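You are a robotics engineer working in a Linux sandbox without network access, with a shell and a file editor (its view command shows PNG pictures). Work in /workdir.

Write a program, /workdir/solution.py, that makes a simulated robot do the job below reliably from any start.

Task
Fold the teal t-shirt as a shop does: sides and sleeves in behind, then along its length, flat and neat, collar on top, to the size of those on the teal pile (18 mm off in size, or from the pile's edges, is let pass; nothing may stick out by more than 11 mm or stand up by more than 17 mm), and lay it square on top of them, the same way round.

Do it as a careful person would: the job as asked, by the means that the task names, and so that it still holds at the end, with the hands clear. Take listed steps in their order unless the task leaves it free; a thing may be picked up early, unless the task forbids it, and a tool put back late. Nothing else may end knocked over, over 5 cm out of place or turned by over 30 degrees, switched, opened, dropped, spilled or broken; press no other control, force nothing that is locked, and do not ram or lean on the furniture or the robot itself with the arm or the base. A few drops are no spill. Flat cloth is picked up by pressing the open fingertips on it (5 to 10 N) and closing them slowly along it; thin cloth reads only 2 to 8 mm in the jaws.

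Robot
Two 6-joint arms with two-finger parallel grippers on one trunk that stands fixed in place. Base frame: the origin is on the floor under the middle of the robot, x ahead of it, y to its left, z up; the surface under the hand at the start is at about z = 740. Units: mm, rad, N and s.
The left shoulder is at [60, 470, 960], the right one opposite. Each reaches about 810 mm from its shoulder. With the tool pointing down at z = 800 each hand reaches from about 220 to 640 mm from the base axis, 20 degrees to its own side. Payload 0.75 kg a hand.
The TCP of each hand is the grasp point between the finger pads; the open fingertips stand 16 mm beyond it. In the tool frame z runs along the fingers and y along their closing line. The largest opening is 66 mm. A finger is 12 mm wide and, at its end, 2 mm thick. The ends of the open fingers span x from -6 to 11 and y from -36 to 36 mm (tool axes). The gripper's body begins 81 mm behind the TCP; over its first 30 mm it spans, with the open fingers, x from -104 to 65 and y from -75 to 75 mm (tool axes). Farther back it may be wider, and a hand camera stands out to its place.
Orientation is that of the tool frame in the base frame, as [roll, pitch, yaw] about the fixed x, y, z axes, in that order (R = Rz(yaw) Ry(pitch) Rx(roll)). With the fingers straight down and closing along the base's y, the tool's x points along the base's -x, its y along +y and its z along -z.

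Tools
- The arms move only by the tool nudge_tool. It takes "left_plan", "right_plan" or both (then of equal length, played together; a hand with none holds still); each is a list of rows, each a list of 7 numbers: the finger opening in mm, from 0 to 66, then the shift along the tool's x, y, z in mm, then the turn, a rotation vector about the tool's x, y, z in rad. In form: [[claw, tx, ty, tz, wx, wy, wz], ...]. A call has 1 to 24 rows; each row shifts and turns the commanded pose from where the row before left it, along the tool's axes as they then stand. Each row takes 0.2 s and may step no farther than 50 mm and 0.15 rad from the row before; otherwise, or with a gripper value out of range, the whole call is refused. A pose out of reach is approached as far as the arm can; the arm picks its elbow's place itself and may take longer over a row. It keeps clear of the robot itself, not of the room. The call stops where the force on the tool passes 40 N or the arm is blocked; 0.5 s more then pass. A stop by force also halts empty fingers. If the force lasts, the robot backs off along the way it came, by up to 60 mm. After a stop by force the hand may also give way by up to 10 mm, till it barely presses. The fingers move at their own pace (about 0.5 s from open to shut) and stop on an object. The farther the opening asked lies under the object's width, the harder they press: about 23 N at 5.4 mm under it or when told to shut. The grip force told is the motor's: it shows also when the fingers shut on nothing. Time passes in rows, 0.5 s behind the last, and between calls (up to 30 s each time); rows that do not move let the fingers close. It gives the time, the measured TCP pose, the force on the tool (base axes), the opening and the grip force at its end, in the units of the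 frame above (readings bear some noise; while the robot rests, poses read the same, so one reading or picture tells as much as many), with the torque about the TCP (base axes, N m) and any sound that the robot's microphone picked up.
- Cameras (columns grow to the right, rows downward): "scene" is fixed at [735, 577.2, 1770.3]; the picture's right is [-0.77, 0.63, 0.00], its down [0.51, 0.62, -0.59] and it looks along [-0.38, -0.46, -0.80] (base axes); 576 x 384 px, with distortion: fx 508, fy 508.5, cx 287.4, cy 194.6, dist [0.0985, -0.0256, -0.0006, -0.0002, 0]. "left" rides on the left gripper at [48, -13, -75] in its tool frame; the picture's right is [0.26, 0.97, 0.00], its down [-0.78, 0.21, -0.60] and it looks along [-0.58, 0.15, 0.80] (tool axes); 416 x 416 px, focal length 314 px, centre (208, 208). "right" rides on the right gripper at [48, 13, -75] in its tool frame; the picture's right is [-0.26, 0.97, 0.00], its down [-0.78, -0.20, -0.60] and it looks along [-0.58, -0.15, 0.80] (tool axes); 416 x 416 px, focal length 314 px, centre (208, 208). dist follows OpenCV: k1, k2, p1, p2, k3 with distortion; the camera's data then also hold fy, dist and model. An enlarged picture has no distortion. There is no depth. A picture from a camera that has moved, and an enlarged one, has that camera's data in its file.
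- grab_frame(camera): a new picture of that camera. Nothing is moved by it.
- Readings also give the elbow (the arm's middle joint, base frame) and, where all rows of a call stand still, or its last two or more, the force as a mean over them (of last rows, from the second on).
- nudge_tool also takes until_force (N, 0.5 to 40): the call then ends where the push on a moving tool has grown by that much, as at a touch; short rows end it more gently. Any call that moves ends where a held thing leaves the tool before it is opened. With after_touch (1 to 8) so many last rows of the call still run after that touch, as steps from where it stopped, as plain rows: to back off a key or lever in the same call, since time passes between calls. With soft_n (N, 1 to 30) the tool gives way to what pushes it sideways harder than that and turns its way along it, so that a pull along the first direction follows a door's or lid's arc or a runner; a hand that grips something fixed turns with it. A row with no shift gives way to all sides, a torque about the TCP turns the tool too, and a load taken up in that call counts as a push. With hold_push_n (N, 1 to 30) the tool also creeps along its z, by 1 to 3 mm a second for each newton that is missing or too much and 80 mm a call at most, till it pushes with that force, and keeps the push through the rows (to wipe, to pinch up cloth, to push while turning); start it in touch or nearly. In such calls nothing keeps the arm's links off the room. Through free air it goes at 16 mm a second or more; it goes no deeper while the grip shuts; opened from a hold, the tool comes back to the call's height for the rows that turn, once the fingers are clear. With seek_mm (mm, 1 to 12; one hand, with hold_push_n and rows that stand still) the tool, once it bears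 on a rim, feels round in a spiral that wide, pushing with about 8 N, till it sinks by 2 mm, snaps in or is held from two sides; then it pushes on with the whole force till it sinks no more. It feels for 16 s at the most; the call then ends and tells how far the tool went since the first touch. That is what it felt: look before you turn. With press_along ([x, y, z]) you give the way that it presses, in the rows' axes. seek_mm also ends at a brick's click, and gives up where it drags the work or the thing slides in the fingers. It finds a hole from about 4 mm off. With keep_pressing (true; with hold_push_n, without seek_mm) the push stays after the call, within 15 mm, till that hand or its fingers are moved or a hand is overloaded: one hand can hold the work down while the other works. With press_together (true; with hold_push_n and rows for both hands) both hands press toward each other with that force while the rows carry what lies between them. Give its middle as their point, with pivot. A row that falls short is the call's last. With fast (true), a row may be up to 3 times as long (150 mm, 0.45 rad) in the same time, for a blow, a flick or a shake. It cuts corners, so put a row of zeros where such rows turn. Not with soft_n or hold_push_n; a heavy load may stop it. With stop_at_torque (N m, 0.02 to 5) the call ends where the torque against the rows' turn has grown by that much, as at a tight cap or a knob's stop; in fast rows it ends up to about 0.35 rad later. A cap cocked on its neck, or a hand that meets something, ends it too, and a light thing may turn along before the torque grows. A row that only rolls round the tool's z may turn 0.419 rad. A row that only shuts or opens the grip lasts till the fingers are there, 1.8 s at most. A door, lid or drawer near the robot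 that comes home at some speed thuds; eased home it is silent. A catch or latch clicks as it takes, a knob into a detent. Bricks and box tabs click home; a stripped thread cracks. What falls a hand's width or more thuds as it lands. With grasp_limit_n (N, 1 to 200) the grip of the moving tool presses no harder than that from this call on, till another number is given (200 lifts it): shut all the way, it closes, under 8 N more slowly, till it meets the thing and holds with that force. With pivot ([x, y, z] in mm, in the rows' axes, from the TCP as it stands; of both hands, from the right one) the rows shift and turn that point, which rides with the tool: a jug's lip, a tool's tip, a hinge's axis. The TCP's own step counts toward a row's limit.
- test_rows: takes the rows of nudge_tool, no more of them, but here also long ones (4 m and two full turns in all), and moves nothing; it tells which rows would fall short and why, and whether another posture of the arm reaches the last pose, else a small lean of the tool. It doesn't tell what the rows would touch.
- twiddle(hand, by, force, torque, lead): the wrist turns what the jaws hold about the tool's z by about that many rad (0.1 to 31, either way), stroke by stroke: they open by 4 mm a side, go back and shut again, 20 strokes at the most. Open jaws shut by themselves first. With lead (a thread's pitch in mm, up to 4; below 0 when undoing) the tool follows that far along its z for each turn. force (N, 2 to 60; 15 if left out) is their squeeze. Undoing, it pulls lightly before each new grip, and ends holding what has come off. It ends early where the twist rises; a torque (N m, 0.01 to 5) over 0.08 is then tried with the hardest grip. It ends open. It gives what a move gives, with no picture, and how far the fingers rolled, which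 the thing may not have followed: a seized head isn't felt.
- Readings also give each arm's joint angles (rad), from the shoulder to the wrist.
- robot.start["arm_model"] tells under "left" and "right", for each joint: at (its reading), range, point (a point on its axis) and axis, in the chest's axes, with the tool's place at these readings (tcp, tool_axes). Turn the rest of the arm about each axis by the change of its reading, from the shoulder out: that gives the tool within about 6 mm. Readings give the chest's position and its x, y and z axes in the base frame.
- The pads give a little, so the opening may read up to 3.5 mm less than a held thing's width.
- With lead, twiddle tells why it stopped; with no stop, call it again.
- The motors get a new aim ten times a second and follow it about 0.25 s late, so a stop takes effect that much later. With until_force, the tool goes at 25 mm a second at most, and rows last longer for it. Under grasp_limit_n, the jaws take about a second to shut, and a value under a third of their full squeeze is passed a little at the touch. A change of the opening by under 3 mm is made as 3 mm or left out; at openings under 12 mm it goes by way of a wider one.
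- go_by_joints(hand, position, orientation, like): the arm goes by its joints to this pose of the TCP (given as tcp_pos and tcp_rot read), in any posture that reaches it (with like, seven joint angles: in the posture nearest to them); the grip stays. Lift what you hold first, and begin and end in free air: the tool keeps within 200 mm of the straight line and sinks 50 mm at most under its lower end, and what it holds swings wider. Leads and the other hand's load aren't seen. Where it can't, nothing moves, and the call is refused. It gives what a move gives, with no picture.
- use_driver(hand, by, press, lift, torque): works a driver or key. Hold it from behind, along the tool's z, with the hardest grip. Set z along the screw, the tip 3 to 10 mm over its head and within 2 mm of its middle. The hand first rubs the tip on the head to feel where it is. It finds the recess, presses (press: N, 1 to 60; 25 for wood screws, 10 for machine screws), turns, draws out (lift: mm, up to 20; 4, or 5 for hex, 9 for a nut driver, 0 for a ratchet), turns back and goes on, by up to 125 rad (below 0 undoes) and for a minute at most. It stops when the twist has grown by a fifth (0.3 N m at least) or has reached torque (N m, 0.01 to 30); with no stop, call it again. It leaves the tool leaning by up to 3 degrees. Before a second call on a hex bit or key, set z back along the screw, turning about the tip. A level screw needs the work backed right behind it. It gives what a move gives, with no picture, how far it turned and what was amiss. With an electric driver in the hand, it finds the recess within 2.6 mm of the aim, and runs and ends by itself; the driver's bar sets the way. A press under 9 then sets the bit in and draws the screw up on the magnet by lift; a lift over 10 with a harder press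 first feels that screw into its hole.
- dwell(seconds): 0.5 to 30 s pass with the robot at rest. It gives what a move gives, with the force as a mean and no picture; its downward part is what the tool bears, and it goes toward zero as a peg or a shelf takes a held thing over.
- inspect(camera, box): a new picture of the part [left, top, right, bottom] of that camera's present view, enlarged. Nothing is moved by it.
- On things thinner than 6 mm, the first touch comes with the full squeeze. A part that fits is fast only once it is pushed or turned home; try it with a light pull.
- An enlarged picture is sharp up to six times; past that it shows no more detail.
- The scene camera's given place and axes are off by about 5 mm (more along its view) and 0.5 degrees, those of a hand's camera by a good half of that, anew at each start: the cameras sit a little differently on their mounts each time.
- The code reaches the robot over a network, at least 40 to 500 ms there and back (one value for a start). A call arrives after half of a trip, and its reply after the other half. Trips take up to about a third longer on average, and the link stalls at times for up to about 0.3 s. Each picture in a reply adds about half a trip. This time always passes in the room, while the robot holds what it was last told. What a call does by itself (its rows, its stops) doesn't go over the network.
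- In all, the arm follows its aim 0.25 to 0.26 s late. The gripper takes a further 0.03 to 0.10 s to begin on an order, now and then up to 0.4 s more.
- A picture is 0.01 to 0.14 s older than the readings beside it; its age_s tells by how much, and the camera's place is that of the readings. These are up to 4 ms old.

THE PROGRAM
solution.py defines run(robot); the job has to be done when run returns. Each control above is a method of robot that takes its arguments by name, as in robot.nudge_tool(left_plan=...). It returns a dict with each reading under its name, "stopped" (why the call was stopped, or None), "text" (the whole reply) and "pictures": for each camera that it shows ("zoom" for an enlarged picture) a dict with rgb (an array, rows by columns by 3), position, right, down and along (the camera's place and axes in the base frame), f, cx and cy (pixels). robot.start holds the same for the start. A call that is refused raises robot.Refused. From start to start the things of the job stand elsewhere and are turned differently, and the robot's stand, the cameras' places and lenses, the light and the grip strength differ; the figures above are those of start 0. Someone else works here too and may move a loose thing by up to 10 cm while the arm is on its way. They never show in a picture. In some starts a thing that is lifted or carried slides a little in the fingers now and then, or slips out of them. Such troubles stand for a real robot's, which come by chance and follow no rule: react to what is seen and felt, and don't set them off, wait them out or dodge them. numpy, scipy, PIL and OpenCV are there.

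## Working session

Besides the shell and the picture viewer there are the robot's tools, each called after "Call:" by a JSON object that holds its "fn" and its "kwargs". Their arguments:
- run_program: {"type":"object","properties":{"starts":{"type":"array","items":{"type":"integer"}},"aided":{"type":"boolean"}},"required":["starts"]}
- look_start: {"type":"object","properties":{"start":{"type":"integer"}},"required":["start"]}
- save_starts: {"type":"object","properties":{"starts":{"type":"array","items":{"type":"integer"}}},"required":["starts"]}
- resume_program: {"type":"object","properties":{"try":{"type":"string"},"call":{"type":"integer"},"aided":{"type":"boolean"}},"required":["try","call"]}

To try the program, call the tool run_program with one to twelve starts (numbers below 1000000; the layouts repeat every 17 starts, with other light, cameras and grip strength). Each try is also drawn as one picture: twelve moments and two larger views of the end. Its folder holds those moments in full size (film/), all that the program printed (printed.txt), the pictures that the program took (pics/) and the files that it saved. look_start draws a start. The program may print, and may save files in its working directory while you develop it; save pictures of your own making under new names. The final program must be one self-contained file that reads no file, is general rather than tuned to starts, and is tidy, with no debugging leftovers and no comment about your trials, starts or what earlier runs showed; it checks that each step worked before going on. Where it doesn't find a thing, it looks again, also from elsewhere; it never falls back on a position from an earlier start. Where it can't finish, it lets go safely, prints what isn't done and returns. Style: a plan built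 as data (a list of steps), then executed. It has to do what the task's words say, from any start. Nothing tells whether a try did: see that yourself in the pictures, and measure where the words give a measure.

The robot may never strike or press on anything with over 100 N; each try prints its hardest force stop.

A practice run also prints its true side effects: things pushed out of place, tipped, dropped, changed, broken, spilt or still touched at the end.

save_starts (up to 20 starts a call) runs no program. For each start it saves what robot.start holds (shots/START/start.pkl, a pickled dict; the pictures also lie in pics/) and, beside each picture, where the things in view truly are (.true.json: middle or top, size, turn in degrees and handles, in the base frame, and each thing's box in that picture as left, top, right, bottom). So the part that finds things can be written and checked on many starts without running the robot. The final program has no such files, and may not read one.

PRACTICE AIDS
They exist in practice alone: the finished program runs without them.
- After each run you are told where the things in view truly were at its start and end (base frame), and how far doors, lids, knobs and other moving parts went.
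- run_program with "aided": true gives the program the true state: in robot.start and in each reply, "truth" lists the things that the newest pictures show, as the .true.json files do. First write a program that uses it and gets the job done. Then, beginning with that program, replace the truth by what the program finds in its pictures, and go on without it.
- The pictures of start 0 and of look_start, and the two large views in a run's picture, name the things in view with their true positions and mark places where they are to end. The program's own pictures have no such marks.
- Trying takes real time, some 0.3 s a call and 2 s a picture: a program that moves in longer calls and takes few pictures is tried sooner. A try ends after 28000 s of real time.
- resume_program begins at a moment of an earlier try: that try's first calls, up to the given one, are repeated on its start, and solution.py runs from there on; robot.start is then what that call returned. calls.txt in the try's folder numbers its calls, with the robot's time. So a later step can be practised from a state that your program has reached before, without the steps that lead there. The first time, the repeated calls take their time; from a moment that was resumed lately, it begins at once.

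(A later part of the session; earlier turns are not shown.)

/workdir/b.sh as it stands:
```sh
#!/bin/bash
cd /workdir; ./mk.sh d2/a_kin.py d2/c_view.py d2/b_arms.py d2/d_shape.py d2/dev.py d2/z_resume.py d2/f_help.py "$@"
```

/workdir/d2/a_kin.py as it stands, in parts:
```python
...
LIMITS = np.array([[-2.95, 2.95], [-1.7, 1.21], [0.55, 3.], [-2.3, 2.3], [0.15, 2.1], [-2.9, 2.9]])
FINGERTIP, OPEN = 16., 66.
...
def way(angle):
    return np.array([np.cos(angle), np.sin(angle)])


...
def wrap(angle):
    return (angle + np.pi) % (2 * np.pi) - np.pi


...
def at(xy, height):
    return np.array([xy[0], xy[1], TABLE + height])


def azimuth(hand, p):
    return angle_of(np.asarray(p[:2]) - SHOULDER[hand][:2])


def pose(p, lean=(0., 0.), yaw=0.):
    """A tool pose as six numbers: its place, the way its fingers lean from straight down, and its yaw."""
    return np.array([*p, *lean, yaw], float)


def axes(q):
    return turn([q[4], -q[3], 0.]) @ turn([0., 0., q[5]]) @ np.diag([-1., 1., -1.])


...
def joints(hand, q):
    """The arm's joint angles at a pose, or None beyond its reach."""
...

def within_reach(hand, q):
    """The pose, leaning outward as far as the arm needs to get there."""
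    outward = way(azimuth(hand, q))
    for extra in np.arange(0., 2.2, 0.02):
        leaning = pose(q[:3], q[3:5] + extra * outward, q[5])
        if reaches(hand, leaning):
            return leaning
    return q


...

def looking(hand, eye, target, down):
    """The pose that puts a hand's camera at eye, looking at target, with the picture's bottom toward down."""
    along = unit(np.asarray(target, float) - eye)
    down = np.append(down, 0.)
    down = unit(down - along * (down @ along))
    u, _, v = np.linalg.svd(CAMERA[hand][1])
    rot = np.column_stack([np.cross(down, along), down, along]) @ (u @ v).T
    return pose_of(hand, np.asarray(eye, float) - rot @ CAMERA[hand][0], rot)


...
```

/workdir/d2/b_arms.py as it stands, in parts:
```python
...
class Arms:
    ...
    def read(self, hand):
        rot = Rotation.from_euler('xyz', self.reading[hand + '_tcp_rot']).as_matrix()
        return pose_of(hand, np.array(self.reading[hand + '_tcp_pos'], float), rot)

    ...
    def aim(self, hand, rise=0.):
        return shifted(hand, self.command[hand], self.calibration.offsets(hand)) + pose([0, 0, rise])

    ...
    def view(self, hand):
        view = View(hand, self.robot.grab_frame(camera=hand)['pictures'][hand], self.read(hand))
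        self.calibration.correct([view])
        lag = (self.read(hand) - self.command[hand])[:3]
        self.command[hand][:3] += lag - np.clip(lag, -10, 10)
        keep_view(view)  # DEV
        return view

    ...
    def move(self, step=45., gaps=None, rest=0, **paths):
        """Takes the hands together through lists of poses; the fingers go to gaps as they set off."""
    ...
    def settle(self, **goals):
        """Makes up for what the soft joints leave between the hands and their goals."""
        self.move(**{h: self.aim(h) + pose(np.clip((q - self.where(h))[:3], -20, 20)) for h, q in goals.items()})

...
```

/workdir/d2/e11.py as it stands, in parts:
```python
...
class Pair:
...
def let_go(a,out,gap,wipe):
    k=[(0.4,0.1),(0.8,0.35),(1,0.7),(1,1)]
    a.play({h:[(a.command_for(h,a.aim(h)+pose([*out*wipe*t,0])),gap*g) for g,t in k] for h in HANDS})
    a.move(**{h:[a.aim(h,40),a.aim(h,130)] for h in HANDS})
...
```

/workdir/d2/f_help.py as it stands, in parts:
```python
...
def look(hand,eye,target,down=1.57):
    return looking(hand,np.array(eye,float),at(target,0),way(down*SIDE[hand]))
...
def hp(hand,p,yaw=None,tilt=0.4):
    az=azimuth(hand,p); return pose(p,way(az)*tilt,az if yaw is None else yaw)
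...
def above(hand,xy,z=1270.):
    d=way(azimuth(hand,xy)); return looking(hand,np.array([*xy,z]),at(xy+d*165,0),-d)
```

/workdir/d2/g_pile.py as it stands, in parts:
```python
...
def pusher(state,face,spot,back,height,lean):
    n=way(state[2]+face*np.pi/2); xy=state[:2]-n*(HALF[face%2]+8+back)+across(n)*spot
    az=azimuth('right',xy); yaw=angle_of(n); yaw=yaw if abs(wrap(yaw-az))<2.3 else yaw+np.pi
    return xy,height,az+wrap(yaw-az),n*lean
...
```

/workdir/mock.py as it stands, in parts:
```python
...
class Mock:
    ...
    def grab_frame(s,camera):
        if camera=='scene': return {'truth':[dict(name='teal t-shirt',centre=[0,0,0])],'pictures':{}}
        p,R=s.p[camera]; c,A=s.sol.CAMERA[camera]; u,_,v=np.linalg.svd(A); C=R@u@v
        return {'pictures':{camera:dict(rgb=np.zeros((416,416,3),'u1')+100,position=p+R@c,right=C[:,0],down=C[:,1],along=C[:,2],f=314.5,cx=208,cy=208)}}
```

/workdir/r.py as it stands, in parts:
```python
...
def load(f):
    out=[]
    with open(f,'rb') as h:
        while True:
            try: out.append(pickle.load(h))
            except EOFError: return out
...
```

```bash
cd /workdir; cat d2/g_pile.py; cat d2/e11.py; cat mock.py; cat /tmp/m/t.py
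```

```text
HALF=np.array([120.,107.]); GYRE=88.
def spin(v,a): return np.stack([v[...,0]*np.cos(a)-v[...,1]*np.sin(a),v[...,0]*np.sin(a)+v[...,1]*np.cos(a)],-1)
def slid(state,heading,bend,travel):
    """The pile's place and angle after it went that far along an arc."""
    w=bend*travel; chord=travel*np.sinc(w/2/np.pi); d=state[2]+heading+w/2
    return np.stack([state[0]+chord*np.cos(d),state[1]+chord*np.sin(d),state[2]+w],-1)
def pusher(state,face,spot,back,height,lean):
    n=way(state[2]+face*np.pi/2); xy=state[:2]-n*(HALF[face%2]+8+back)+across(n)*spot
    az=azimuth('right',xy); yaw=angle_of(n); yaw=yaw if abs(wrap(yaw-az))<2.3 else yaw+np.pi
    return xy,height,az+wrap(yaw-az),n*lean
def best_push(state,goal,weights,lean):
    skew,share,travel=np.meshgrid(np.linspace(-.5,.5,21),np.linspace(-1,1,31),np.arange(6.,480,4),indexing='ij'); options=[]
    for face in range(4):
        spot=share*(HALF[1-face%2]-48); bend=(-HALF[face%2]*np.sin(skew)-spot*np.cos(skew))/GYRE**2
        end=slid(state,face*np.pi/2+skew,bend,travel); off=end-goal; off[...,:2]=spin(off[...,:2],-goal[2])
        cost=np.linalg.norm(off*weights,axis=-1)+6*np.abs(skew); k=np.unravel_index(cost.argmin(),cost.shape)
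        states=slid(state,face*np.pi/2+skew[k],bend[k],np.linspace(0,travel[k],2+int(travel[k]/25)))
        if all(np.linalg.norm(pusher(s,face,spot[k],30,0,0)[0]-SHOULDER['right'][:2])<640 for s in states[[0,-1]]): options.append((cost[k],face,spot[k],states))
    return min(options,key=lambda o:o[0])
def see_pile(a,robot,near,height=36.,name=None):
    a.move(gaps=dict(right=OPEN),right=above('right',near[:2])); v=a.view('right'); slabs(robot)
    m=Map([v],height); p=min(m.pieces(20000),key=lambda p:np.linalg.norm(middle_of(p)-near[:2])); c,u,l,w=rect(p)
    ang=near[2]+(angle_of(u)-near[2]+np.pi/4)%(np.pi/2)-np.pi/4; log('PILE',c.round(),round(ang,3),l,w)
    if name: draw([v],name,height,zoom=2,box=np.array([*(near[:2]-200),*(near[:2]+200)]))
    return np.array([*c,ang]),max(l,w)
def slide(a,robot,state,goal,weights,lean,height,tag,tries=4):
    for n in range(tries):
        off=state-goal; off[:2]=spin(off[:2],-goal[2]); err=np.linalg.norm(off*weights); cost,face,spot,states=best_push(state,goal,weights,lean)
        log('PUSH',state.round(2),goal.round(2),round(err),'->',round(cost),face,spot,states[-1].round(2))
        if err<12 or cost>err-5: break
        q=lambda s,back,h:fingers_at('right',*pusher(s,face,spot,back,h,lean))
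        first=q(state,28,11); a.move(right=[q(state,40,170),q(state,28,22)]); a.settle(right=first)
        qs=np.array([q(s,0,11) for s in states]); qs[:,5]=first[5]+wrap(qs[:,5]-first[5]); qs[:,2]+=a.aim('right')[2]-first[2]
        a.move(step=26,right=qs); a.settle(right=qs[-1]-pose([0,0,qs[-1][2]-first[2]]))
        n_=way(states[-1][2]+face*np.pi/2); a.move(right=[a.aim('right',4)-pose([*n_*30,0]),a.aim('right',130)-pose([*n_*40,0])])
        state,size=see_pile(a,robot,states[-1],height,f'{tag}{n}.png')
        if size>275: log('MERGED'); state=states[-1]; break
    return state
def spread(a,robot,V):
    views=survey(a); draw(views,'m0.png'); MEM['pile']=pile_of(views[1::2])
    heap=max(Map(views[-6:]).pieces(),key=lambda p:middle_of(p)[1]); tip,out=tip_of(heap,way(1.57))
    a.move(left=look('left',[tip[0]-60,tip[1]+50,1020],tip),right=look('right',[380,-330,1100],[420,-100]))
    v=a.view('left'); tip,out=tip_of(shirt_in([v],tip),way(1.57))
    take(a,'left',tip,out,20)
    a.move(left=[a.aim('left',150)+pose([-20,-40,0]),hp('left',[350,-50,1200]),hp('left',[320,-110,1355])])
    a.move(left=[hp('left',[320,-110,1300]),hp('left',[340,60,1235]),hp('left',[380,220,1110]),hp('left',[400,390,960])],step=45,
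           right=[a.aim('right')]*2+[look('right',[380,-250,1080],[400,-60]),look('right',[360,-130,1080],[380,-30])])
    v=a.view('right'); c=corners(robot); tip,out=tip_of(shirt_in([v],np.array([390,100])),way(-1.57)); draw([v],'m1.png',pts=c+[tip],box=BX)
    take(a,'right',tip,out,24)
    w=245; cy=115
    two=lambda x,z:dict(left=hp('left',[x,cy+w,z]),right=hp('right',[x,cy-w,z]))
    a.move(**path(dict(left=hp('left',[380,350,1080]),right=a.aim('right',150)),two(330,1190),two(280,1160),two(290,1110),two(420,1040),two(590,870)))
    a.move(gaps={'right':OPEN},right=[a.aim('right'),a.aim('right'),a.aim('right',100)+pose([-30,0,0]),look('right',[350,-110,1130],[380,10])])
    v=a.view('right'); c=corners(robot); tip,out=tip_of(shirt_in([v],np.array([450,50])),way(np.pi+0.35)); draw([v],'m2.png',pts=c+[tip],box=BX)
    take(a,'right',tip,out,20)
    w=V['sleeves']/2; y0=V['y0']
    def both(x,h,w,tilt=0.3,yaw=1.57): return {k:fingers_at(k,np.array([x,y0+s*w]),h,-s*yaw,np.array([0,-s*tilt])) for k,s in SIDE.items()}
    a.move(**path(dict(left=hp('left',[500,280,1020],-0.9),right=a.aim('right',230)+pose([0,-80,0])),both(380,470,w-20),both(250,460,w)))
    a.move(**path(both(250,400,w),both(400,290,w),both(560,120,w),both(625,25,w)))
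    release(a); views,c=overview(a,'m4.png',robot,-1)
    m=shirt_in(views,np.array([450,0])); tips={k:tip_of(m,unit([-1,s]))[0] for k,s in SIDE.items()}
    log('HEM',tips,np.linalg.norm(tips['left']-tips['right']))
    line=unit(tips['left']-tips['right']); inward=-across(line)
    spots={k:tips[k]+inward*V['hd']-s*line*14 for k,s in SIDE.items()}
    a.pinch(V['hw'],**{k:grip(k,spots[k],line,-s*1.57) for k,s in SIDE.items()})
    w=np.linalg.norm(spots['left']-spots['right'])/2+2; y0=0
    a.move(**path(both(340,170,w-4),both(480,380,w),both(620,485,w),both(725,475,w)),rest=2)
    y0=4; ps=[both(665,425,w),both(570,360,w),both(470,280,w)]; y0=10; ps+=[both(370,175,w),both(295,80,w)]; y0=14
    a.move(**path(*ps,both(265,30,w)))
    a.move(step=25,**both(254,V['hemlow'],w,0.15))
    release(a,gap=V['hw']+14,shift={k:(-V['hw']/2,0) for k in HANDS})
    return overview(a,'m5.png',robot)[0]
class Pair:
    def __init__(s,a):
        s.q={h:a.where(h) for h in HANDS}; p={h:(q[:3]+FINGERTIP*axes(q)[:,2])[:2] for h,q in s.q.items()}
        s.c=(p['left']+p['right'])/2; s.D=np.linalg.norm(p['left']-p['right']); s.h=np.pi/2+wrap(angle_of(p['left']-p['right'])-np.pi/2); log('PAIR',s.c,s.D,s.h)
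    def __call__(s,c,heading,height,lean=0.,along=(0.,0.),extra=3.,keep=0.):
        d=way(heading); n=-across(d)
        return {h:fingers_at(h,np.asarray(c,float)+d*sg*(s.D+extra)/2,height,s.q[h][5]+heading-s.h,n*lean-d*sg*al+keep*s.q[h][3:5]) for (h,sg),al in zip(SIDE.items(),along)}
def let_go(a,out,gap,wipe):
    k=[(0.4,0.1),(0.8,0.35),(1,0.7),(1,1)]
    a.play({h:[(a.command_for(h,a.aim(h)+pose([*out*wipe*t,0])),gap*g) for g,t in k] for h in HANDS})
    a.move(**{h:[a.aim(h,40),a.aim(h,130)] for h in HANDS})
def sides(a,robot,V,views):
    m=shirt_in(views,np.array([450,0])); O,u,W0=frame_of(m); W=V['W']; w=V['sw']; log('FRAME',O,u,W0)
    p,q=ends_on(m,O-across(u)*W/2,u); log('LINE',p,q)
    a.move(right=look('right',[480,-330,1100],[600,-100]))
    grab(a,'left',p+u*V['end'],u,w,0.); grab(a,'right',q-u*(V['end']+3),u,w,0.)
    P=Pair(a); X=V['X']+w/2; Y=V['Y']; H=np.pi/2
    a.move(**path(P(P.c+[3,10],P.h,70,keep=1),P(P.c+[5,45],P.h-0.3,180,keep=0.5),P((490,0),H+0.77,300),P((600,Y-25),H+0.25,385),P((X+375,Y),H,372)),rest=3)
    lean,wipe=V['rel'][0]
    a.move(step=38,**path(*[P((X+dx,Y),H,h,lean) for dx,h in ((330,315),(255,240),(195,165),(160,125),(95,70),(50,35))]))
    a.move(step=25,**path(P((X+14,Y),H,15,lean),P((X,Y),H,V['low'],lean))); a.settle(**P((X,Y),H,V['low'],lean))
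    let_go(a,np.array([-1.,0]),w+4,wipe)
    views,c=overview(a,'f0.png',robot,1,Y); m=shirt_in(views,np.array([450,Y]))
    O=np.array([X,Y]); u=np.array([0.,1.]); f=np.polyfit(*side_line(m,O,u,1,-170,170),1); O=O+across(u)*f[1]; u=way(angle_of(u)+np.arctan(f[0])); n=-across(u)
    p,q=ends_on(m,O+n*W,u); log('LINE',O,u,p,q,np.median(side_line(m,O,u,-1,20,170)[1]))
    a.pinch(w,left=grip('left',q-u*V['end'],u,-1.57),right=grip('right',p+u*(V['end']+3),u,1.57))
    P=Pair(a); lean,wipe=V['rel'][1]; H=P.h; at_=lambda dx,h,l=0.:P(P.c+n*(dx-w/2+3),H,h,l)
    a.move(step=35,**path(at_(-10,45),at_(-50,105),at_(-105,148),at_(-145,158)),rest=2)
    a.move(step=28,**path(*[at_(dx,h,-lean) for dx,h in ((-140,125),(-95,72),(-50,36),(-14,16),(0,V['low']))])); a.settle(**at_(0,V['low'],-lean))
    let_go(a,n,w+4,wipe)
    return overview(a,'f1.png',robot,-1,Y)[0]
def length(a,robot,V,views):
    Y=V['Y']; m=shirt_in(views,np.array([400,Y])); O=middle_of(m); u=np.array([0.,1.])
    for _ in range(2):
        F=[np.polyfit(*side_line(m,O,u,s,-170,170),1) for s in (1,-1)]; f=(F[0]+F[1])/2; O=O+across(u)*f[1]; u=way(angle_of(u)+np.arctan(f[0]))
    lo,hi=np.percentile((MAP[m]-O)@u,[0.15,99.5]); n=-across(u); log('STRIP',O,u,F,lo,hi)
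    near,far=ends_on(m,O+u*(lo+V['chest']),n); w=V['lw']; top=0.; state=np.array([450.,0.,0.])
    pc,pu=MEM['pile']; home,_=see_pile(a,robot,np.array([*pc,angle_of(pu)]),name='p0.png'); MEM['home']=home; goal=np.array([V['px'],Y+V['py'],0.35])
    fetch=lambda:slide(a,robot,home,goal,np.array([0.5,1,70]),0.2,36.,'pf')
    if V['pile']: state=fetch(); top=41.
    a.move(right=look('right',[330,-250,1100],[400,-100]))
    grab(a,'left',far-n*V['inset'],n,w,-3.14)
    p=near+n*V['inset']; yaw=angle_of(n)
    for off,lean in ((0,.45),(.15,.45),(.3,.45),(.4,.5),(.5,.55),(.7,.6)):
        q=leaning('right',p,yaw+off,lean)
        if reaches('right',q+pose([0,0,30])): break
    a.pinch(w,right=q); P=Pair(a); pu=way(state[2]); H=np.pi/2+state[2]; al=(0.3,0.4); end=state[:2]-pu*(V['chest']/2-w/2)
    a.move(step=35,**path(P(P.c-u*V['peel']*0.2,P.h,60,keep=1),P(P.c-u*V['peel']*0.7,P.h,170,keep=1),P(P.c-u*V['peel'],P.h+0.2,262,keep=0.5,along=(0.1,0.2))))
    a.move(step=35,**path(P((P.c-u*V['peel']+end+pu*250)/2,(P.h+0.2+H)/2,top+265,along=al),P(end+pu*255,H,top+250,along=al)),rest=3)
    lean,wipe=V['rel'][2]
    a.move(step=30,**path(*[P(end+pu*dx,H,top+h,lean,al) for dx,h in ((215,205),(150,140),(80,72),(35,36),(8,20),(0,V['plow']))])); a.settle(**P(end,H,top+V['plow'],lean,al))
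    let_go(a,-pu,w+4,wipe)
    a.move(left=looking('left',np.array([*(state[:2]+[-60,330]),900.]),at(state[:2],110),way(1.75)),right=above('right',state[:2])); v=a.view('right'); c=corners(robot)
    draw([v],'g0.png',top+16,zoom=3,box=np.array([*(state[:2]-190),*(state[:2]+190)]),pts=c,polys=[[state[:2]+spin(np.array(k)*[122,107.5],state[2]) for k in ((1,1),(1,-1),(-1,-1),(-1,1))]])
    cv2.imwrite('h0.png',a.view('left').rgb[...,::-1]); a.move(left=look('left',[350,330,1150],[400,0]))
    if V['pile']:
        slide(a,robot,state,home,np.array([1,1,120]),0.45,50.,'pr'); corners(robot)
def run(robot):
    a=Arms(robot); t=shirt_of(robot.start); L=layout(t); MEM['L']=L
    order=[0,1,3,4,5,6,7,9,11,13,15,16]; n=order.index(L); R=[(0.35,14),(0.,36),(0.35,36),(0.,0)]
    V=dict(y0={7:15,11:25,5:-25,6:-25,15:-40}.get(L,0),sleeves=450,hw=32.,hd=17,hemlow=(6,-3)[n%2],W=216,sw=(30.,38.)[n//6],end=(11,18)[n//3%2],X=295,Y=(85,105)[n//2%2] if n%2 else 50,low=(9,14)[n//4%2],
           rel=(R[n%4],R[(n+n//4+1)%4],R[n//2%3]),chest=240,lw=(34.,46.)[n//2%2],inset=(16,28)[n%3==0],peel=(150,0)[n%3==1],pile=n%2==1,px=425,py=-390,plow=(15,22)[n//6])
    log('layout',L,V)
    try: length(a,robot,V,sides(a,robot,V,spread(a,robot,V)))
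    except Trouble as e: print('trouble',e)
"""kinematic dry run: checks row limits and reach"""
import sys, pickle, numpy as np, importlib, os
from scipy.spatial.transform import Rotation as Rot
np.set_printoptions(suppress=True,precision=2,linewidth=200)
class Mock:
    class Refused(Exception): pass
    def __init__(s,start,sol,truths):
        s.start=pickle.load(open(f'/workdir/shots/{start}/start.pkl','rb')); s.sol=sol; s.truths=truths; s.t=0
        import json,glob
        tr=[]
        for f in glob.glob(f'/workdir/shots/{start}/pics/*.true.json'):
            j=json.load(open(f)); tr+= j if isinstance(j,list) else j.get('things',[])
        s.start['truth']=tr
        s.p={h:(np.array(s.start[h+'_tcp_pos'],float),Rot.from_euler('xyz',s.start[h+'_tcp_rot']).as_matrix()) for h in ('left','right')}; s.g={'left':66,'right':66}; s.j={}
    def reading(s):
        r={'time_s':round(s.t,1),'stopped':None,'text':'','pictures':{}}
        for h,(p,R) in s.p.items():
            r[h+'_tcp_pos']=list(p); r[h+'_tcp_rot']=list(Rot.from_matrix(R).as_euler('xyz')); r[h+'_ft_force']=[0,0,0]; r[h+'_finger_gap']=max(2.7,s.g[h])
        return r
    def nudge_tool(s,left_plan=None,right_plan=None,**kw):
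        for h,pl in (('left',left_plan),('right',right_plan)):
            if pl is None: continue
            assert 1<=len(pl)<=24; n=len(pl)
            for r in pl:
                assert np.linalg.norm(r[1:4])<=50 and np.linalg.norm(r[4:])<=0.15 and 0<=r[0]<=66,r
                p,R=s.p[h]; s.p[h]=(p+R@r[1:4],R@Rot.from_rotvec(r[4:]).as_matrix()); s.g[h]=r[0]
                q=s.sol.pose_of(h,*s.p[h]); j=s.sol.joints(h,q)
                if j is None or j[2]<0.3 or j[1]>1.2217 or abs(j[5])>3.05 or j[4]>2.19 or abs(j[3])>3.05: print('  UNREACH t',round(s.t,1),h,q.round(2),None if j is None else j.round(2))
                elif h in s.j and np.abs(j-s.j[h]).max()>0.5: print('  JUMP t',round(s.t,1),h,q.round(2),s.j[h].round(2),j.round(2))
                if j is not None: s.j[h]=j
        s.t+=0.2*n+0.7; r=s.reading()
        if 'hold_push_n' in kw:
            h='left' if left_plan else 'right'; s.p[h]=(s.p[h][0]-[0,0,10],s.p[h][1])
        return r
    def grab_frame(s,camera):
        if camera=='scene': return {'truth':[dict(name='teal t-shirt',centre=[0,0,0])],'pictures':{}}
        p,R=s.p[camera]; c,A=s.sol.CAMERA[camera]; u,_,v=np.linalg.svd(A); C=R@u@v
        return {'pictures':{camera:dict(rgb=np.zeros((416,416,3),'u1')+100,position=p+R@c,right=C[:,0],down=C[:,1],along=C[:,2],f=314.5,cx=208,cy=208)}}
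import sys; sys.path.insert(0,'/workdir')
import solution as S, mock, os, numpy as np
X,Y=S.MAP[...,0],S.MAP[...,1]
HOME={0:(518,-534,-.14),1:(455,-520,.55),3:(415,-638,-.42),4:(391,-682,.52),5:(423,-674,-.23),6:(375,-698,.3),7:(401,-412,-.25),9:(509,-528,-.1),11:(449,-387,-.42),13:(455,-571,-.35),15:(532,-600,.5),16:(495,-508,.54)}
tip0=S.tip_of
for st in map(int,sys.argv[1].split(',')):
    if os.path.exists('log.txt'): os.remove('log.txt')
    flat=(X>236)&(X<706-abs(Y-12)*0.25)&(abs(Y-12)<169)
    tips=[((534,273),(0.2,1)),((534,273),(0.2,1)),((370,-30),(-.3,-1)),((370,10),(-1,-.2)),((300,169),(0,0)),((300,-169),(0,0))]
    S.tip_of=lambda m,t:(lambda x:(np.array(x[0],float),S.unit(x[1])))(tips.pop(0)) if tips else tip0(m,t)
    cur=[flat]
    def draw(v,name=None,*a,box=None,**k):
        if name in('f0.png','f1.png'):
            y=(box[1]+box[3])/2; cur[0]=(X>295)&(X<(571 if name=='f0.png' else 510))&(Y<y+222)&(Y>y-250+abs(X-402)*0.25)
    S.draw=draw; S.Map.pieces=lambda s,*a:cur; h=HOME[st]; S.pile_of=lambda v:(np.array(h[:2],float),S.way(h[2]))
    def see(a,robot,near,*k,**kw): a.move(gaps=dict(right=66.),right=S.above('right',near[:2])); return near,240
    S.see_pile=see
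    S.corners=lambda r:[np.array(p,float) for p in ((235,-150),(235,150),(565,250),(565,-250),(670,0))]
    m=mock.Mock(st,S,None); print(st); S.run(m); print(m.t); os.system('grep PUSH log.txt')
```

```bash
cd /workdir; ls runs | tail -14; ls runs/013_start15; cat g.py; cat shots/15/pics/000_scene.true.json | head -c 2500; python3 g.py 013 15,6,0 m0 420 1
```

```text
012_start7
012_start9
013_start0
013_start1
013_start11
013_start13
013_start15
013_start16
013_start3
013_start4
013_start5
013_start6
013_start7
013_start9
calls.txt
f0.png
f0a.png
f1.png
f1a.png
film
film.png
log.txt
m0.png
m1.png
m2.png
m4.png
m5.png
pics
printed.txt
solution.py
states.pkl
views.pkl
import sys,cv2,numpy as np,os
run=sys.argv[1]; starts=sys.argv[2].split(','); names=sys.argv[3].split(','); H=int(sys.argv[4]) if len(sys.argv)>4 else 300
rows=[]
for s in starts:
    row=[]
    for n in names:
        im=cv2.imread(f'/workdir/runs/{run}_start{s}/{n}.png')
        if im is None: continue
        if im.shape[:2]==(420,760): im=im[70:390,90:500]
        im=cv2.resize(im,(im.shape[1]*H//im.shape[0],H),interpolation=cv2.INTER_AREA); cv2.putText(im,f'{s} {n}',(3,12),0,0.45,(0,255,255)); row.append(im)
    if row: rows.append(np.hstack(row))
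cols=int(sys.argv[5]) if len(sys.argv)>5 else 1
W=max(r.shape[1] for r in rows); rows=[np.pad(r,((0,0),(0,W-r.shape[1]),(0,0))) for r in rows]
while len(rows)%cols: rows.append(rows[0]*0)
cv2.imwrite('/tmp/a.png',np.vstack([np.hstack(rows[k:k+cols]) for k in range(0,len(rows),cols)]))
{"time_s": 0.0, "things": [{"name": "teal t-shirt", "centre": [490.0, -160.0, 766.0], "corners": [[371.0, -209.0, 745.0], [514.0, -292.0, 770.0], [599.0, -111.0, 743.0], [457.0, -14.0, 748.0]], "top_z": 820.0, "own_corners": [[438.0, -190.0, 746.0], [458.0, -140.0, 742.0], [504.0, -192.0, 741.0], [470.0, -16.0, 747.0]], "lies_open": 0.21, "neck": [525.0, -117.0, 742.0], "box": [138, 255, 326, 391]}, {"name": "blue card box right front ear", "centre": [332.0, 161.0, 741.0], "handles": [[309.0, 165.0, 741.0]], "moves": "turns", "axis": [0.0, 1.0, 0.0], "pivot": [360.0, 160.0, 741.0], "now": -0.0, "shut_open": [90.0, 0.0], "box": [452, 317, 490, 359]}, {"name": "blue card box right side", "centre": [433.0, 161.0, 741.0], "moves": "turns", "axis": [-1.0, 0.0, 0.0], "pivot": [433.0, 184.0, 741.0], "now": 0.0, "shut_open": [90.0, 0.0], "box": [435, 346, 483, 392]}, {"name": "blue card box right back ear", "centre": [532.0, 161.0, 741.0], "handles": [[551.0, 165.0, 741.0]], "moves": "turns", "axis": [0.0, -1.0, 0.0], "pivot": [507.0, 160.0, 741.0], "now": 0.0, "shut_open": [90.0, 0.0]}, {"name": "blue card box front wall", "centre": [334.0, 280.0, 741.0], "moves": "turns", "axis": [0.0, 1.0, 0.0], "pivot": [357.0, 280.0, 741.0], "now": -0.0, "shut_open": [90.0, 0.0], "box": [482, 332, 587, 395]}, {"name": "blue card box wall top", "centre": [308.0, 280.0, 741.0], "moves": "turns", "axis": [0.0, 1.0, 0.0], "pivot": [312.0, 280.0, 741.0], "now": -0.0, "shut_open": [90.0, 0.0], "box": [492, 330, 587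, 374]}, {"name": "blue card box inner wall", "centre": [283.0, 280.0, 741.0], "handles": [[269.0, 280.0, 741.0]], "moves": "turns", "axis": [0.0, 1.0, 0.0], "pivot": [305.0, 280.0, 741.0], "now": 0.0, "shut_open": [90.0, 0.0], "box": [493, 307, 587, 370]}, {"name": "blue card box", "centre": [433.0, 280.0, 741.0], "size": [193.0, 153.0, 3.0], "yaw": -90.0, "tilt": 0, "foot_top_z": [740.0, 743.0], "box": [474, 358, 559, 394]}, {"name": "blue card box back wall", "centre": [533.0, 280.0, 741.0], "moves": "turns", "axis": [0.0, -1.0, 0.0], "pivot": [510.0, 280.0, 741.0], "now": -0.0, "shut_open": [90.0, 0.0]}, {"name": "blue card box right lid wing", "centre": [629.0, 171.0, 741.0], "handles": [[640.0, 159.0, 741.0]], "moves": "turns", "axis": [-1.0, 0.0, 0.0], "pivot": [627.0, 188.0, 741.0], "now": 0.0, "shut_open": [90.0, 0.0]}]}
```

View /tmp/a.png

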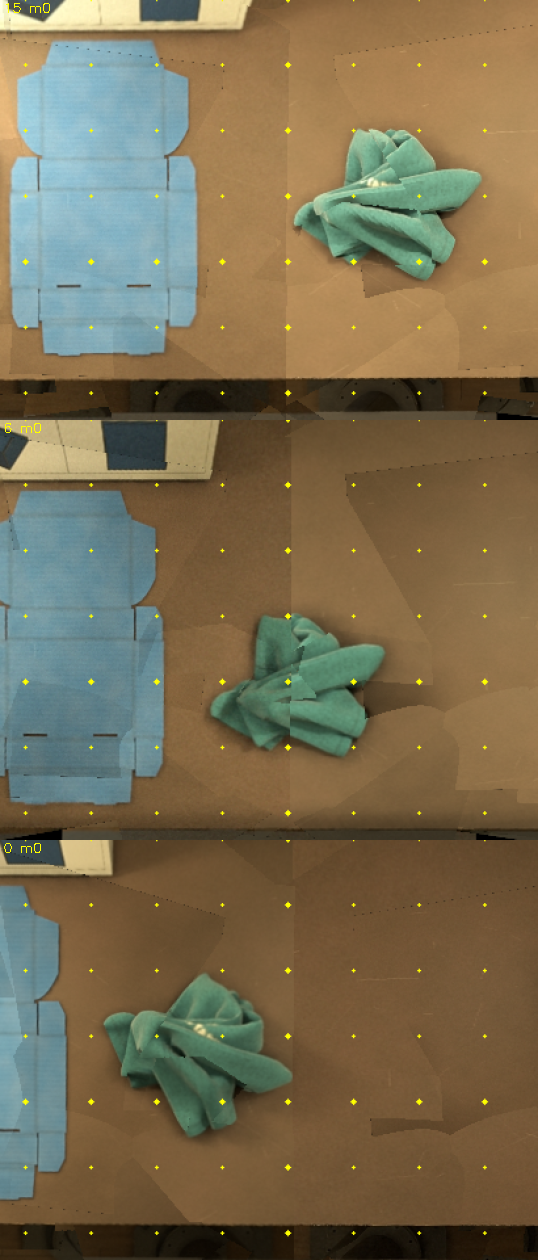

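```bash
cd /workdir; python3 - <<'E'
import re
s=open('d2/a_kin.py').read()
old=s[s.index('def within_reach'):s.index('def looking')]
new='''def spare(hand, q):
    """The least angle that any joint has to spare at a pose; below zero out of reach."""
    j = joints(hand, q)
    return -9. if j is None else np.minimum(j - LIMITS[:, 0], LIMITS[:, 1] - j).min()


def leaning_out(hand, xy, posed):
    """The first pose that the arm reaches as the lean that is added to it grows outward."""
    outward, best = way(azimuth(hand, xy)), None
    for extra in np.arange(0., 2.2, 0.02):
        q = posed(extra * outward)
        j = joints(hand, q)
        if j is not None and j[1] < LIMITS[1, 1] and j[2] > LIMITS[2, 0] and j[4] < LIMITS[4, 1]:
            return q
    return posed(0. * outward)


def within_reach(hand, q):
    """The pose, leaning outward as far as the arm needs to get there."""
    return leaning_out(hand, q, lambda extra: pose(q[:3], q[3:5] + extra, q[5]))


def fingers_at(hand, xy, height, yaw, lean=(0., 0.)):
    """The pose with the fingertips at this place, leaning outward as far as the arm needs."""
    def posed(extra):
        q = pose(at(xy, height), lean + extra, yaw)
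        return q - pose(FINGERTIP * axes(q)[:, 2])
    return leaning_out(hand, xy, posed)


'''
s=s.replace(old,new); open('d2/a_kin.py','w').write(s)
s=open('d2/e11.py').read()
s=s.replace("px=425,py=-390","px=375,py=-392").replace("goal=np.array([V['px'],Y+V['py'],0.35])","goal=np.array([V['px'],Y+V['py'],0.25])").replace("al=(0.3,0.4)","al=(0.2,0.25)").replace("Y=(85,105)","Y=(105,125)")
open('d2/e11.py','w').write(s)
E
./b.sh d2/g_pile.py d2/e11.py; cd /tmp/m; python3 t.py 0,1,3,4,5,6,7,9,11,13,15,16 2>&1 | cut -c1-190 | awk '/UNREACH|JUMP/{n++; if(n>7)next} /^[0-9]+$/{n=0} {print}'
```

```text
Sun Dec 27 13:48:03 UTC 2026
PUSH [ 455.   -520.      0.55] [ 375.   -287.      0.25] 247 -> 4 1 19.199999999999996 [ 378.72 -286.89    0.28]
PUSH [ 378.72 -286.89    0.28] [ 375.   -287.      0.25] 3 -> 1 2 43.26666666666667 [ 372.94 -288.47    0.25]
PUSH [ 378.72 -286.89    0.28] [ 455.   -520.      0.55] 247 -> 12 3 4.799999999999999 [ 453.62 -519.85    0.64]
PUSH [ 453.62 -519.85    0.64] [ 455.   -520.      0.55] 11 -> 7 3 72.0 [ 457.52 -524.41    0.58]
PUSH [ 391.   -682.      0.52] [ 375.   -267.      0.25] 409 -> 9 1 43.2 [ 363.75 -269.65    0.31]
PUSH [ 363.75 -269.65    0.31] [ 375.   -267.      0.25] 7 -> 1 0 47.2 [ 373.35 -266.87    0.25]
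PUSH [ 363.75 -269.65    0.31] [ 391.   -682.      0.52] 414 -> 18 3 33.599999999999994 [ 403.62 -676.44    0.58]
PUSH [ 403.62 -676.44    0.58] [ 391.   -682.      0.52] 16 -> 1 2 47.2 [ 391.03 -682.55    0.52]
PUSH [ 391.03 -682.55    0.52] [ 391.   -682.      0.52] 1 -> 6 1 0.0 [ 388.05 -677.34    0.52]
PUSH [ 375.  -698.     0.3] [ 375.   -287.      0.25] 401 -> 5 1 28.799999999999994 [ 370.05 -288.13    0.22]
PUSH [ 370.05 -288.13    0.22] [ 375.   -287.      0.25] 3 -> 0 0 -31.466666666666665 [ 375.88 -286.72    0.25]
PUSH [ 370.05 -288.13    0.22] [ 375.  -698.     0.3] 410 -> 21 3 28.799999999999994 [ 383.5  -697.1     0.44]
PUSH [ 383.5  -697.1     0.44] [ 375.  -698.     0.3] 19 -> 7 2 59.0 [ 370.8  -702.97    0.32]
PUSH [ 370.8  -702.97    0.32] [ 375.  -698.     0.3] 7 -> 3 0 31.46666666666666 [ 376.51 -701.13    0.3 ]
PUSH [ 509.  -528.    -0.1] [ 375.   -267.      0.25] 289 -> 11 1 -52.800000000000004 [ 386.21 -261.81    0.16]
PUSH [ 386.21 -261.81    0.16] [ 375.   -267.      0.25] 9 -> 2 2 -59.0 [ 372.87 -266.04    0.25]
PUSH [ 386.21 -261.81    0.16] [ 509.  -528.    -0.1] 295 -> 7 3 -38.4 [ 512.42 -526.57   -0.07]
PUSH [ 512.42 -526.57   -0.07] [ 509.  -528.    -0.1] 5 -> 3 2 31.46666666666666 [ 506.44 -526.05   -0.1 ]
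PUSH [ 455.   -571.     -0.35] [ 375.   -287.      0.25] 298 -> 10 1 -48.00000000000001 [ 387.73 -280.55    0.21]
PUSH [ 387.73 -280.55    0.21] [ 375.   -287.      0.25] 8 -> 2 2 -55.06666666666667 [ 375.3  -286.97    0.25]
PUSH [ 387.73 -280.55    0.21] [ 455.   -571.     -0.35] 305 -> 9 3 -19.200000000000003 [ 460.53 -570.18   -0.31]
PUSH [ 460.53 -570.18   -0.31] [ 455.   -571.     -0.35] 7 -> 3 2 47.2 [ 454.86 -568.23   -0.35]
PUSH [ 495.   -508.      0.54] [ 375.   -267.      0.25] 265 -> 6 1 0.0 [ 377.32 -266.73    0.17]
PUSH [ 377.32 -266.73    0.17] [ 375.   -267.      0.25] 6 -> 3 2 -59.0 [ 371.43 -267.86    0.21]
PUSH [ 377.32 -266.73    0.17] [ 495.   -508.      0.54] 272 -> 13 3 -24.000000000000004 [ 495.01 -508.82    0.44]
PUSH [ 495.01 -508.82    0.44] [ 495.   -508.      0.54] 12 -> 8 1 -72.0 [ 493.12 -503.12    0.5 ]
0
231.00000000000006
1
  JUMP t 245.3 left [ 265.98 -165.67  922.59    0.48   -1.1    -0.39] [-1.31  0.67  1.44  2.26  0.21 -3.  ] [-1.3   0.67  1.48  2.57  0.25  2.88]
  UNREACH t 245.3 left [ 277.87 -144.7   917.21    0.46   -1.26   -0.07] [-1.23  0.66  1.63  3.11  0.49  2.01]
  UNREACH t 245.3 left [ 280.85 -139.46  915.87    0.46   -1.3     0.01] [-1.22  0.67  1.65 -3.11  0.56  1.87]
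  UNREACH t 245.3 left [ 283.82 -134.22  914.52    0.45   -1.34    0.09] [-1.2   0.68  1.68 -3.07  0.63  1.75]
271.2
3
  UNREACH t 145.7 right [ 268.51 -158.69  764.03    0.35   -0.     -1.32] [ 1.15  0.44  2.14 -0.69  0.51  3.07]
231.40000000000006
4
  JUMP t 249.6 left [ 237.5  -176.37  927.19    0.23   -1.03   -0.57] [-1.3   0.67  1.33 -0.31  0.13 -0.36] [-1.29  0.65  1.39 -0.86  0.07  0.11]
  JUMP t 249.6 left [ 240.53 -170.87  925.87    0.24   -1.07   -0.5 ] [-1.29  0.65  1.39 -0.86  0.07  0.11] [-1.28  0.64  1.44 -2.    0.07  1.19]
289.50000000000006
5
  JUMP t 221.2 left [331.38 132.59 897.64   0.35  -0.67  -0.78] [-0.85  0.09  2.23 -0.81  0.18  0.79] [-0.8   0.09  2.26 -1.31  0.2   1.21]
230.90000000000003
6
  JUMP t 245.9 right [ 250.43 -413.22  850.54    0.29    0.32    1.79] [-0.04 -0.16  2.88  1.18  0.36 -2.95] [-0.04 -0.39  2.83  0.69  0.53 -2.41]
  JUMP t 247.4 left [ 246.51 -163.56  922.57    0.46   -1.09   -0.41] [-1.35  0.65  1.47  2.16  0.21 -2.91] [-1.33  0.64  1.52  2.49  0.25  2.95]
  UNREACH t 247.4 left [ 260.9  -142.25  916.95    0.44   -1.26   -0.06] [-1.26  0.64  1.66  3.08  0.5   2.02]
  UNREACH t 247.4 left [ 264.5  -136.92  915.55    0.44   -1.3     0.02] [-1.25  0.65  1.69  3.14  0.58  1.87]
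  UNREACH t 247.4 left [ 268.1  -131.6   914.14    0.44   -1.35    0.11] [-1.23  0.66  1.71 -3.09  0.65  1.74]
  UNREACH t 247.4 left [ 271.7  -126.27  912.74    0.43   -1.39    0.19] [-1.21  0.67  1.73 -3.05  0.72  1.62]
307.0999999999999
7
229.80000000000007
9
  JUMP t 243.2 right [ 286.96 -374.96  857.54    0.3     0.3     2.04] [ 0.21 -0.09  2.75  1.1   0.26 -2.87] [ 0.21 -0.28  2.7   0.59  0.42 -2.33]
  JUMP t 244.7 left [ 282.22 -132.57  929.17    0.44   -0.96   -0.5 ] [-1.26  0.58  1.49  1.09  0.14 -1.7 ] [-1.25  0.57  1.54  1.75  0.1  -2.44]
  JUMP t 244.7 left [ 284.71 -127.88  927.6     0.44   -1.     -0.42] [-1.25  0.57  1.54  1.75  0.1  -2.44] [-1.23  0.56  1.59  2.54  0.12  2.96]
  UNREACH t 244.7 left [ 289.68 -118.5   924.48    0.43   -1.09   -0.25] [-1.2   0.56  1.67  3.12  0.25  2.22]
  UNREACH t 244.7 left [ 292.16 -113.82  922.92    0.43   -1.14   -0.17] [-1.18  0.56  1.7  -3.07  0.33  2.04]
  UNREACH t 276.7 right [ 342.06 -165.55  765.41    0.07   -0.45   -2.04] [ 0.97  0.74  1.54 -0.32  1.22 -3.11]
  UNREACH t 282.2 right [ 342.36 -165.93  765.41    0.07   -0.45   -1.92] [ 0.97  0.74  1.54 -0.32  1.22  3.05]
303.4
11
228.8
13
  JUMP t 244.9 left [ 261.28 -174.57  931.77    0.24   -1.05   -0.63] [-1.25  0.67  1.32 -0.65  0.14  0.06] [-1.24  0.66  1.37 -1.25  0.1   0.59]
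  JUMP t 244.9 left [ 264.44 -169.35  930.22    0.24   -1.09   -0.55] [-1.24  0.66  1.37 -1.25  0.1   0.59] [-1.23  0.65  1.42 -1.94  0.12  1.2 ]
270.8
15
231.00000000000003
16
  JUMP t 244.0 right [ 256.74 -383.85  857.54    0.3     0.3     2.04] [ 0.19 -0.18  2.85  1.14  0.26 -2.92] [ 0.19 -0.4   2.8   0.57  0.45 -2.33]
  JUMP t 245.5 left [ 258.29 -140.09  929.08    0.44   -0.97   -0.5 ] [-1.31  0.58  1.5   1.29  0.17 -1.93] [-1.3   0.57  1.55  1.82  0.14 -2.54]
  UNREACH t 245.5 left [ 261.4  -135.29  927.52    0.44   -1.01   -0.42] [-1.28  0.56  1.59  2.39  0.16  3.08]
  UNREACH t 245.5 left [ 270.74 -120.9   922.84    0.43   -1.15   -0.17] [-1.23  0.56  1.71  3.09  0.35  2.14]
  UNREACH t 245.5 left [ 273.85 -116.1   921.29    0.42   -1.19   -0.09] [-1.22  0.56  1.74 -3.11  0.43  1.98]
  UNREACH t 245.5 left [ 276.96 -111.3   919.73    0.42   -1.24   -0.  ] [-1.2   0.57  1.77 -3.06  0.5   1.84]
  UNREACH t 266.5 right [ 332.42 -145.17  765.41    0.08   -0.44   -2.01] [ 1.01  0.77  1.48 -0.31  1.25 -3.11]
293.40000000000003
```

```bash
cd /workdir; python3 - <<'E'
import pickle
s=pickle.load(open('shots/0/start.pkl','rb'))
m=s['arm_model']['left']
for k,v in m.items():
    if isinstance(v,list) and isinstance(v[0],dict):
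        for j in v: print(j)
    else: print(k,v)
E
cd /tmp/m; python3 t.py 4 >/dev/null; grep -E "^ t|PAIR|TAKE" log.txt | cut -c1-220 | tail -42 | sed 's/err.*gap/ /'
```

```text
at [0.42778, 0.02845, 0.0, 1.65248, -0.00087, 1.48213, 0.42464]
range [[-3.05433, 3.05433], [-1.81514, 1.22173], [0.0, 0.0], [0.03491, 3.10669], [-3.05433, 3.05433], [-1.8326, 2.19911], [-3.05433, 3.05433]]
point [[60.0, 470.0, -48.0], [60.0, 470.0, 0.0], [60.0, 470.0, 0.0], [121.9, 441.8, 298.2], [302.8, 359.3, 276.2], [393.2, 318.0, 265.2], [391.2, 319.1, 160.5]]
axis [[0.0, 0.0, -1.0], [0.4149, 0.9099, 0.0], [0.0, 0.0, 0.0], [0.4149, 0.9099, 0.0], [-0.9044, 0.4124, 0.1099], [0.415, 0.9098, 0.0009], [0.0192, -0.0097, 0.9998]]
slides [False, False, False, False, False, False, False]
tcp [389.5, 320.0, 65.5]
tool_axes [[-0.9998, 0.0025, 0.0184], [0.0026, 1.0, 0.0096], [-0.0184, 0.0097, -0.9998]]
 t 186.7   | r [ 418. -699. 1196.] [ 0.79 -0.51 -3.45]   66.0
 t 192.2   | r [ 428. -833.  825.] [-0.1   0.17 -1.05]   66.0
 t 193.1   | r [ 426. -830.  788.] [-0.1   0.17 -1.05]   66.0
 t 194.0   | r [ 426. -830.  768.] [-0.1   0.17 -1.05]   66.0
 t 199.5   | r [ 372. -578.  768.] [-0.08  0.18  0.4 ]   66.0
 t 204.2   | r [ 359. -395.  768.] [-0.06  0.19  1.88]   66.0
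 t 205.1   | r [ 359. -395.  767.] [-0.06  0.19  1.88]   66.0
 t 206.6   | r [ 371. -433.  897.] [-0.06  0.19  1.88]   66.0
 t 212.1   | r [ 384. -305. 1108.] [ 0.54  0.42 -1.07]   66.0
 t 214.8   | r [ 390. -252. 1196.] [ 0.79  0.52 -2.3 ]   66.0
 t 217.3   | r [ 345. -211. 1030.] [ 0.12  1.03 -1.2 ]   66.0
TAKE left [480. 122.] [1. 0.] 0
 t 222.8   | l [431. 190. 951.] [-0.   -0.3  -1.58]   46.0
 t 226.5   | l [480. 122. 772.] [ 0.   -0.   -3.14]   46.0
 t 228.4   | l [480. 122. 759.] [-0.    0.   -3.14]   2.7
TAKE right [324. 122.] 1.6081226496766364e-16 0.45
TAKE right [324. 122.] 0.15000000000000016 0.45
TAKE right [324. 122.] 0.30000000000000016 0.45
 t 232.7   | r [317. 120. 780.] [0.43 0.13 0.3 ]   46.0
 t 234.6   | r [317. 120. 757.] [0.43 0.13 0.3 ]   2.7
PAIR [402. 122.] 155.99999999999994 1.1102230246251565e-15
 t 237.5   | l [ 476.   -6. 1016.] [ 0.23 -0.4  -2.94]   2.7
 t 241.8   | l [ 483. -134. 1039.] [ 0.54 -0.88 -1.26]   2.7
 t 245.7   | l [ 244. -215.  809.] [ 0.17 -0.6  -1.26]   2.7
 t 246.6   | l [ 244. -215.  809.] [ 0.17 -0.6  -1.26]   2.7
 t 248.1   | l [ 210. -226.  809.] [ 0.17 -0.6  -1.26]   50.0
 t 249.6   | l [ 210. -226.  939.] [ 0.19 -0.69 -1.26]   50.0
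 t 255.1   | l [283. -94. 907.] [ 0.3  -1.59  0.57]   50.0
 t 258.2   | l [319. -28. 892.] [ 0.36 -2.03  1.48]   50.0
 t 260.5   | l [ 358.  270. 1083.] [ 0.04 -1.32  1.21]   50.0
 t 264.8   | r [ 350. -117.  776.] [ 0.14 -0.43 -1.26]   50.0
 t 265.7   | r [ 350. -117.  765.] [ 0.14 -0.43 -1.26]   50.0
 t 270.2   | r [ 364. -556.  765.] [ 0.25 -0.38 -0.99]   50.0
 t 271.1   | r [ 364. -556.  765.] [ 0.25 -0.38 -0.99]   50.0
 t 272.6   | r [ 342. -523.  895.] [ 0.25 -0.38 -0.99]   50.0
 t 277.5   | r [ 431. -692. 1186.] [ 0.81 -0.49 -3.43]   66.0
 t 281.6   | r [ 566. -626.  776.] [-0.38 -0.25 -2.56]   66.0
 t 282.5   | r [ 566. -626.  765.] [-0.38 -0.25 -2.56]   66.0
 t 283.8   | r [ 532. -656.  765.] [-0.39 -0.22 -2.62]   66.0
 t 284.7   | r [ 532. -656.  765.] [-0.39 -0.22 -2.62]   66.0
 t 286.2   | r [ 566. -637.  895.] [-0.33 -0.24 -2.62]   66.0
 t 289.5   | r [ 418. -699. 1186.] [ 0.79 -0.51 -3.46]   66.0
```

```bash
cd /workdir; python3 - <<'E'
s=open('d2/e11.py').read()
s=s.replace("P((X+dx,Y),H,h,lean) for","P((X+dx,Y),H,h,lean,(0,-0.4*(dx<200))) for").replace("P((X+14,Y),H,15,lean),P((X,Y),H,V['low'],lean))); a.settle(**P((X,Y),H,V['low'],lean))","P((X+14,Y),H,15,lean,(0,-.4)),P((X,Y),H,V['low'],lean,(0,-.4)))); a.settle(**P((X,Y),H,V['low'],lean,(0,-.4)))")
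s=s.replace("a.move(left=looking('left',np.array([*(state[:2]+[-60,330]),900.]),at(state[:2],110),way(1.75)),right=above('right',state[:2]))","a.move(left=[a.aim('left',60)+pose([30,120,0]),hp('left',[380,200,1050])],right=[a.aim('right',100)+pose([80,0,0],a.aim('right')[3:5]*-1),above('right',state[:2])])")
s=s.replace("cv2.imwrite('h0.png',a.view('left').rgb[...,::-1]); a.move(left=look('left',[350,330,1150],[400,0]))","cv2.imwrite('h0.png',robot.inspect(camera='scene',box=box_of(robot,state))['pictures']['zoom']['rgb'][...,::-1])")
s=s.replace("def length(","""def box_of(robot,state):
    p=robot.start['pictures']['scene']; d=at(state[:2],40)-p['position']; x,y=np.array([d@p['right'],d@p['down']])/(d@p['along'])*p['f']+[p['cx'],p['cy']]
    x,y=np.clip(x,80,495),np.clip(y,70,313); return [int(x-80),int(y-70),int(x+80),int(y+70)]
def length(""")
s=s.replace("px=375","px=390").replace("al=(0.2,0.25)","al=(0.3,0.12)").replace("let_go(a,-pu,w+4,wipe)","let_go(a,-pu,w+4,min(wipe,24))")
s=s.replace("P=Pair(a); pu=way(state[2])","P=Pair(a); P.q['right'][5]-=off; pu=way(state[2])")
open('d2/e11.py','w').write(s)
s=open('d2/g_pile.py').read()
s=s.replace("def pusher(state,face,spot,back,height,lean):","def pusher(state,face,spot,back,height,lean,flip=0):").replace("yaw=yaw if abs(wrap(yaw-az))<2.3 else yaw+np.pi","yaw+=flip*np.pi")
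s=s.replace("q=lambda s,back,h:fingers_at('right',*pusher(s,face,spot,back,h,lean))","q=lambda s,back,h,flip=0:fingers_at('right',*pusher(s,face,spot,back,h,lean,flip))\n        if max(abs(joints('right',q(s,28,11))[5]) for s in states)>2.6: q=lambda s,back,h:fingers_at('right',*pusher(s,face,spot,back,h,lean,1))")
open('d2/g_pile.py','w').write(s)
s=open('mock.py').read()
s=s.replace("    def grab_frame(s,camera):","    def inspect(s,camera,box): return {'pictures':{'zoom':{'rgb':np.zeros((9,9,3),'u1')}}}\n    def grab_frame(s,camera):")
open('mock.py','w').write(s)
E
./b.sh d2/g_pile.py d2/e11.py; cd /tmp/m; python3 t.py 0,1,3,4,5,6,7,9,11,13,15,16 2>&1 | grep -v PUSH| cut -c1-190 | awk '/UNREACH|JUMP/{n++; if(n>7)next} /^[0-9]+$/{n=0} {print}'; cd /workdir; python3 gaps.py 2>&1 | head -3; cat gaps.py | head -30
```

```text
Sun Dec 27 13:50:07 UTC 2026
0
229.90000000000003
1
259.30000000000007
3
230.90000000000003
4
281.30000000000007
5
230.00000000000003
6
262.80000000000007
7
228.70000000000005
9
269.1
11
228.3
13
268.90000000000003
15
230.10000000000002
16
269.7000000000001
Traceback (most recent call last):
  File "/workdir/gaps.py", line 2, in <module>
    for s in sys.argv[2].split(','):
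import sys,re
for s in sys.argv[2].split(','):
    L=open(f'runs/{sys.argv[1]}_start{s}/log.txt').read().split('\n'); out=[]
    for i,l in enumerate(L):
        if 'pinch miss' in l:
            m=re.search(r't ([\d.]+) .*\| (\w) \[(.*?)\].*F \[.*, (.*?)\] gap ([\d.]+)',L[i-1]); t0=float(L[i-2].split()[1])
            nx=[re.findall(r'\| %s .*? gap ([\d.]+)'%m[2],x) for x in L[i+1:i+9] if x.startswith(' t')]; nx=[x[0] for x in nx if x]
            out.append(f"{m[2]}{m[5]}>{nx[0] if nx else ''}({float(m[1])-t0:.0f}s,{float(m[4]):.0f}N)")
    print(s,*out)
```

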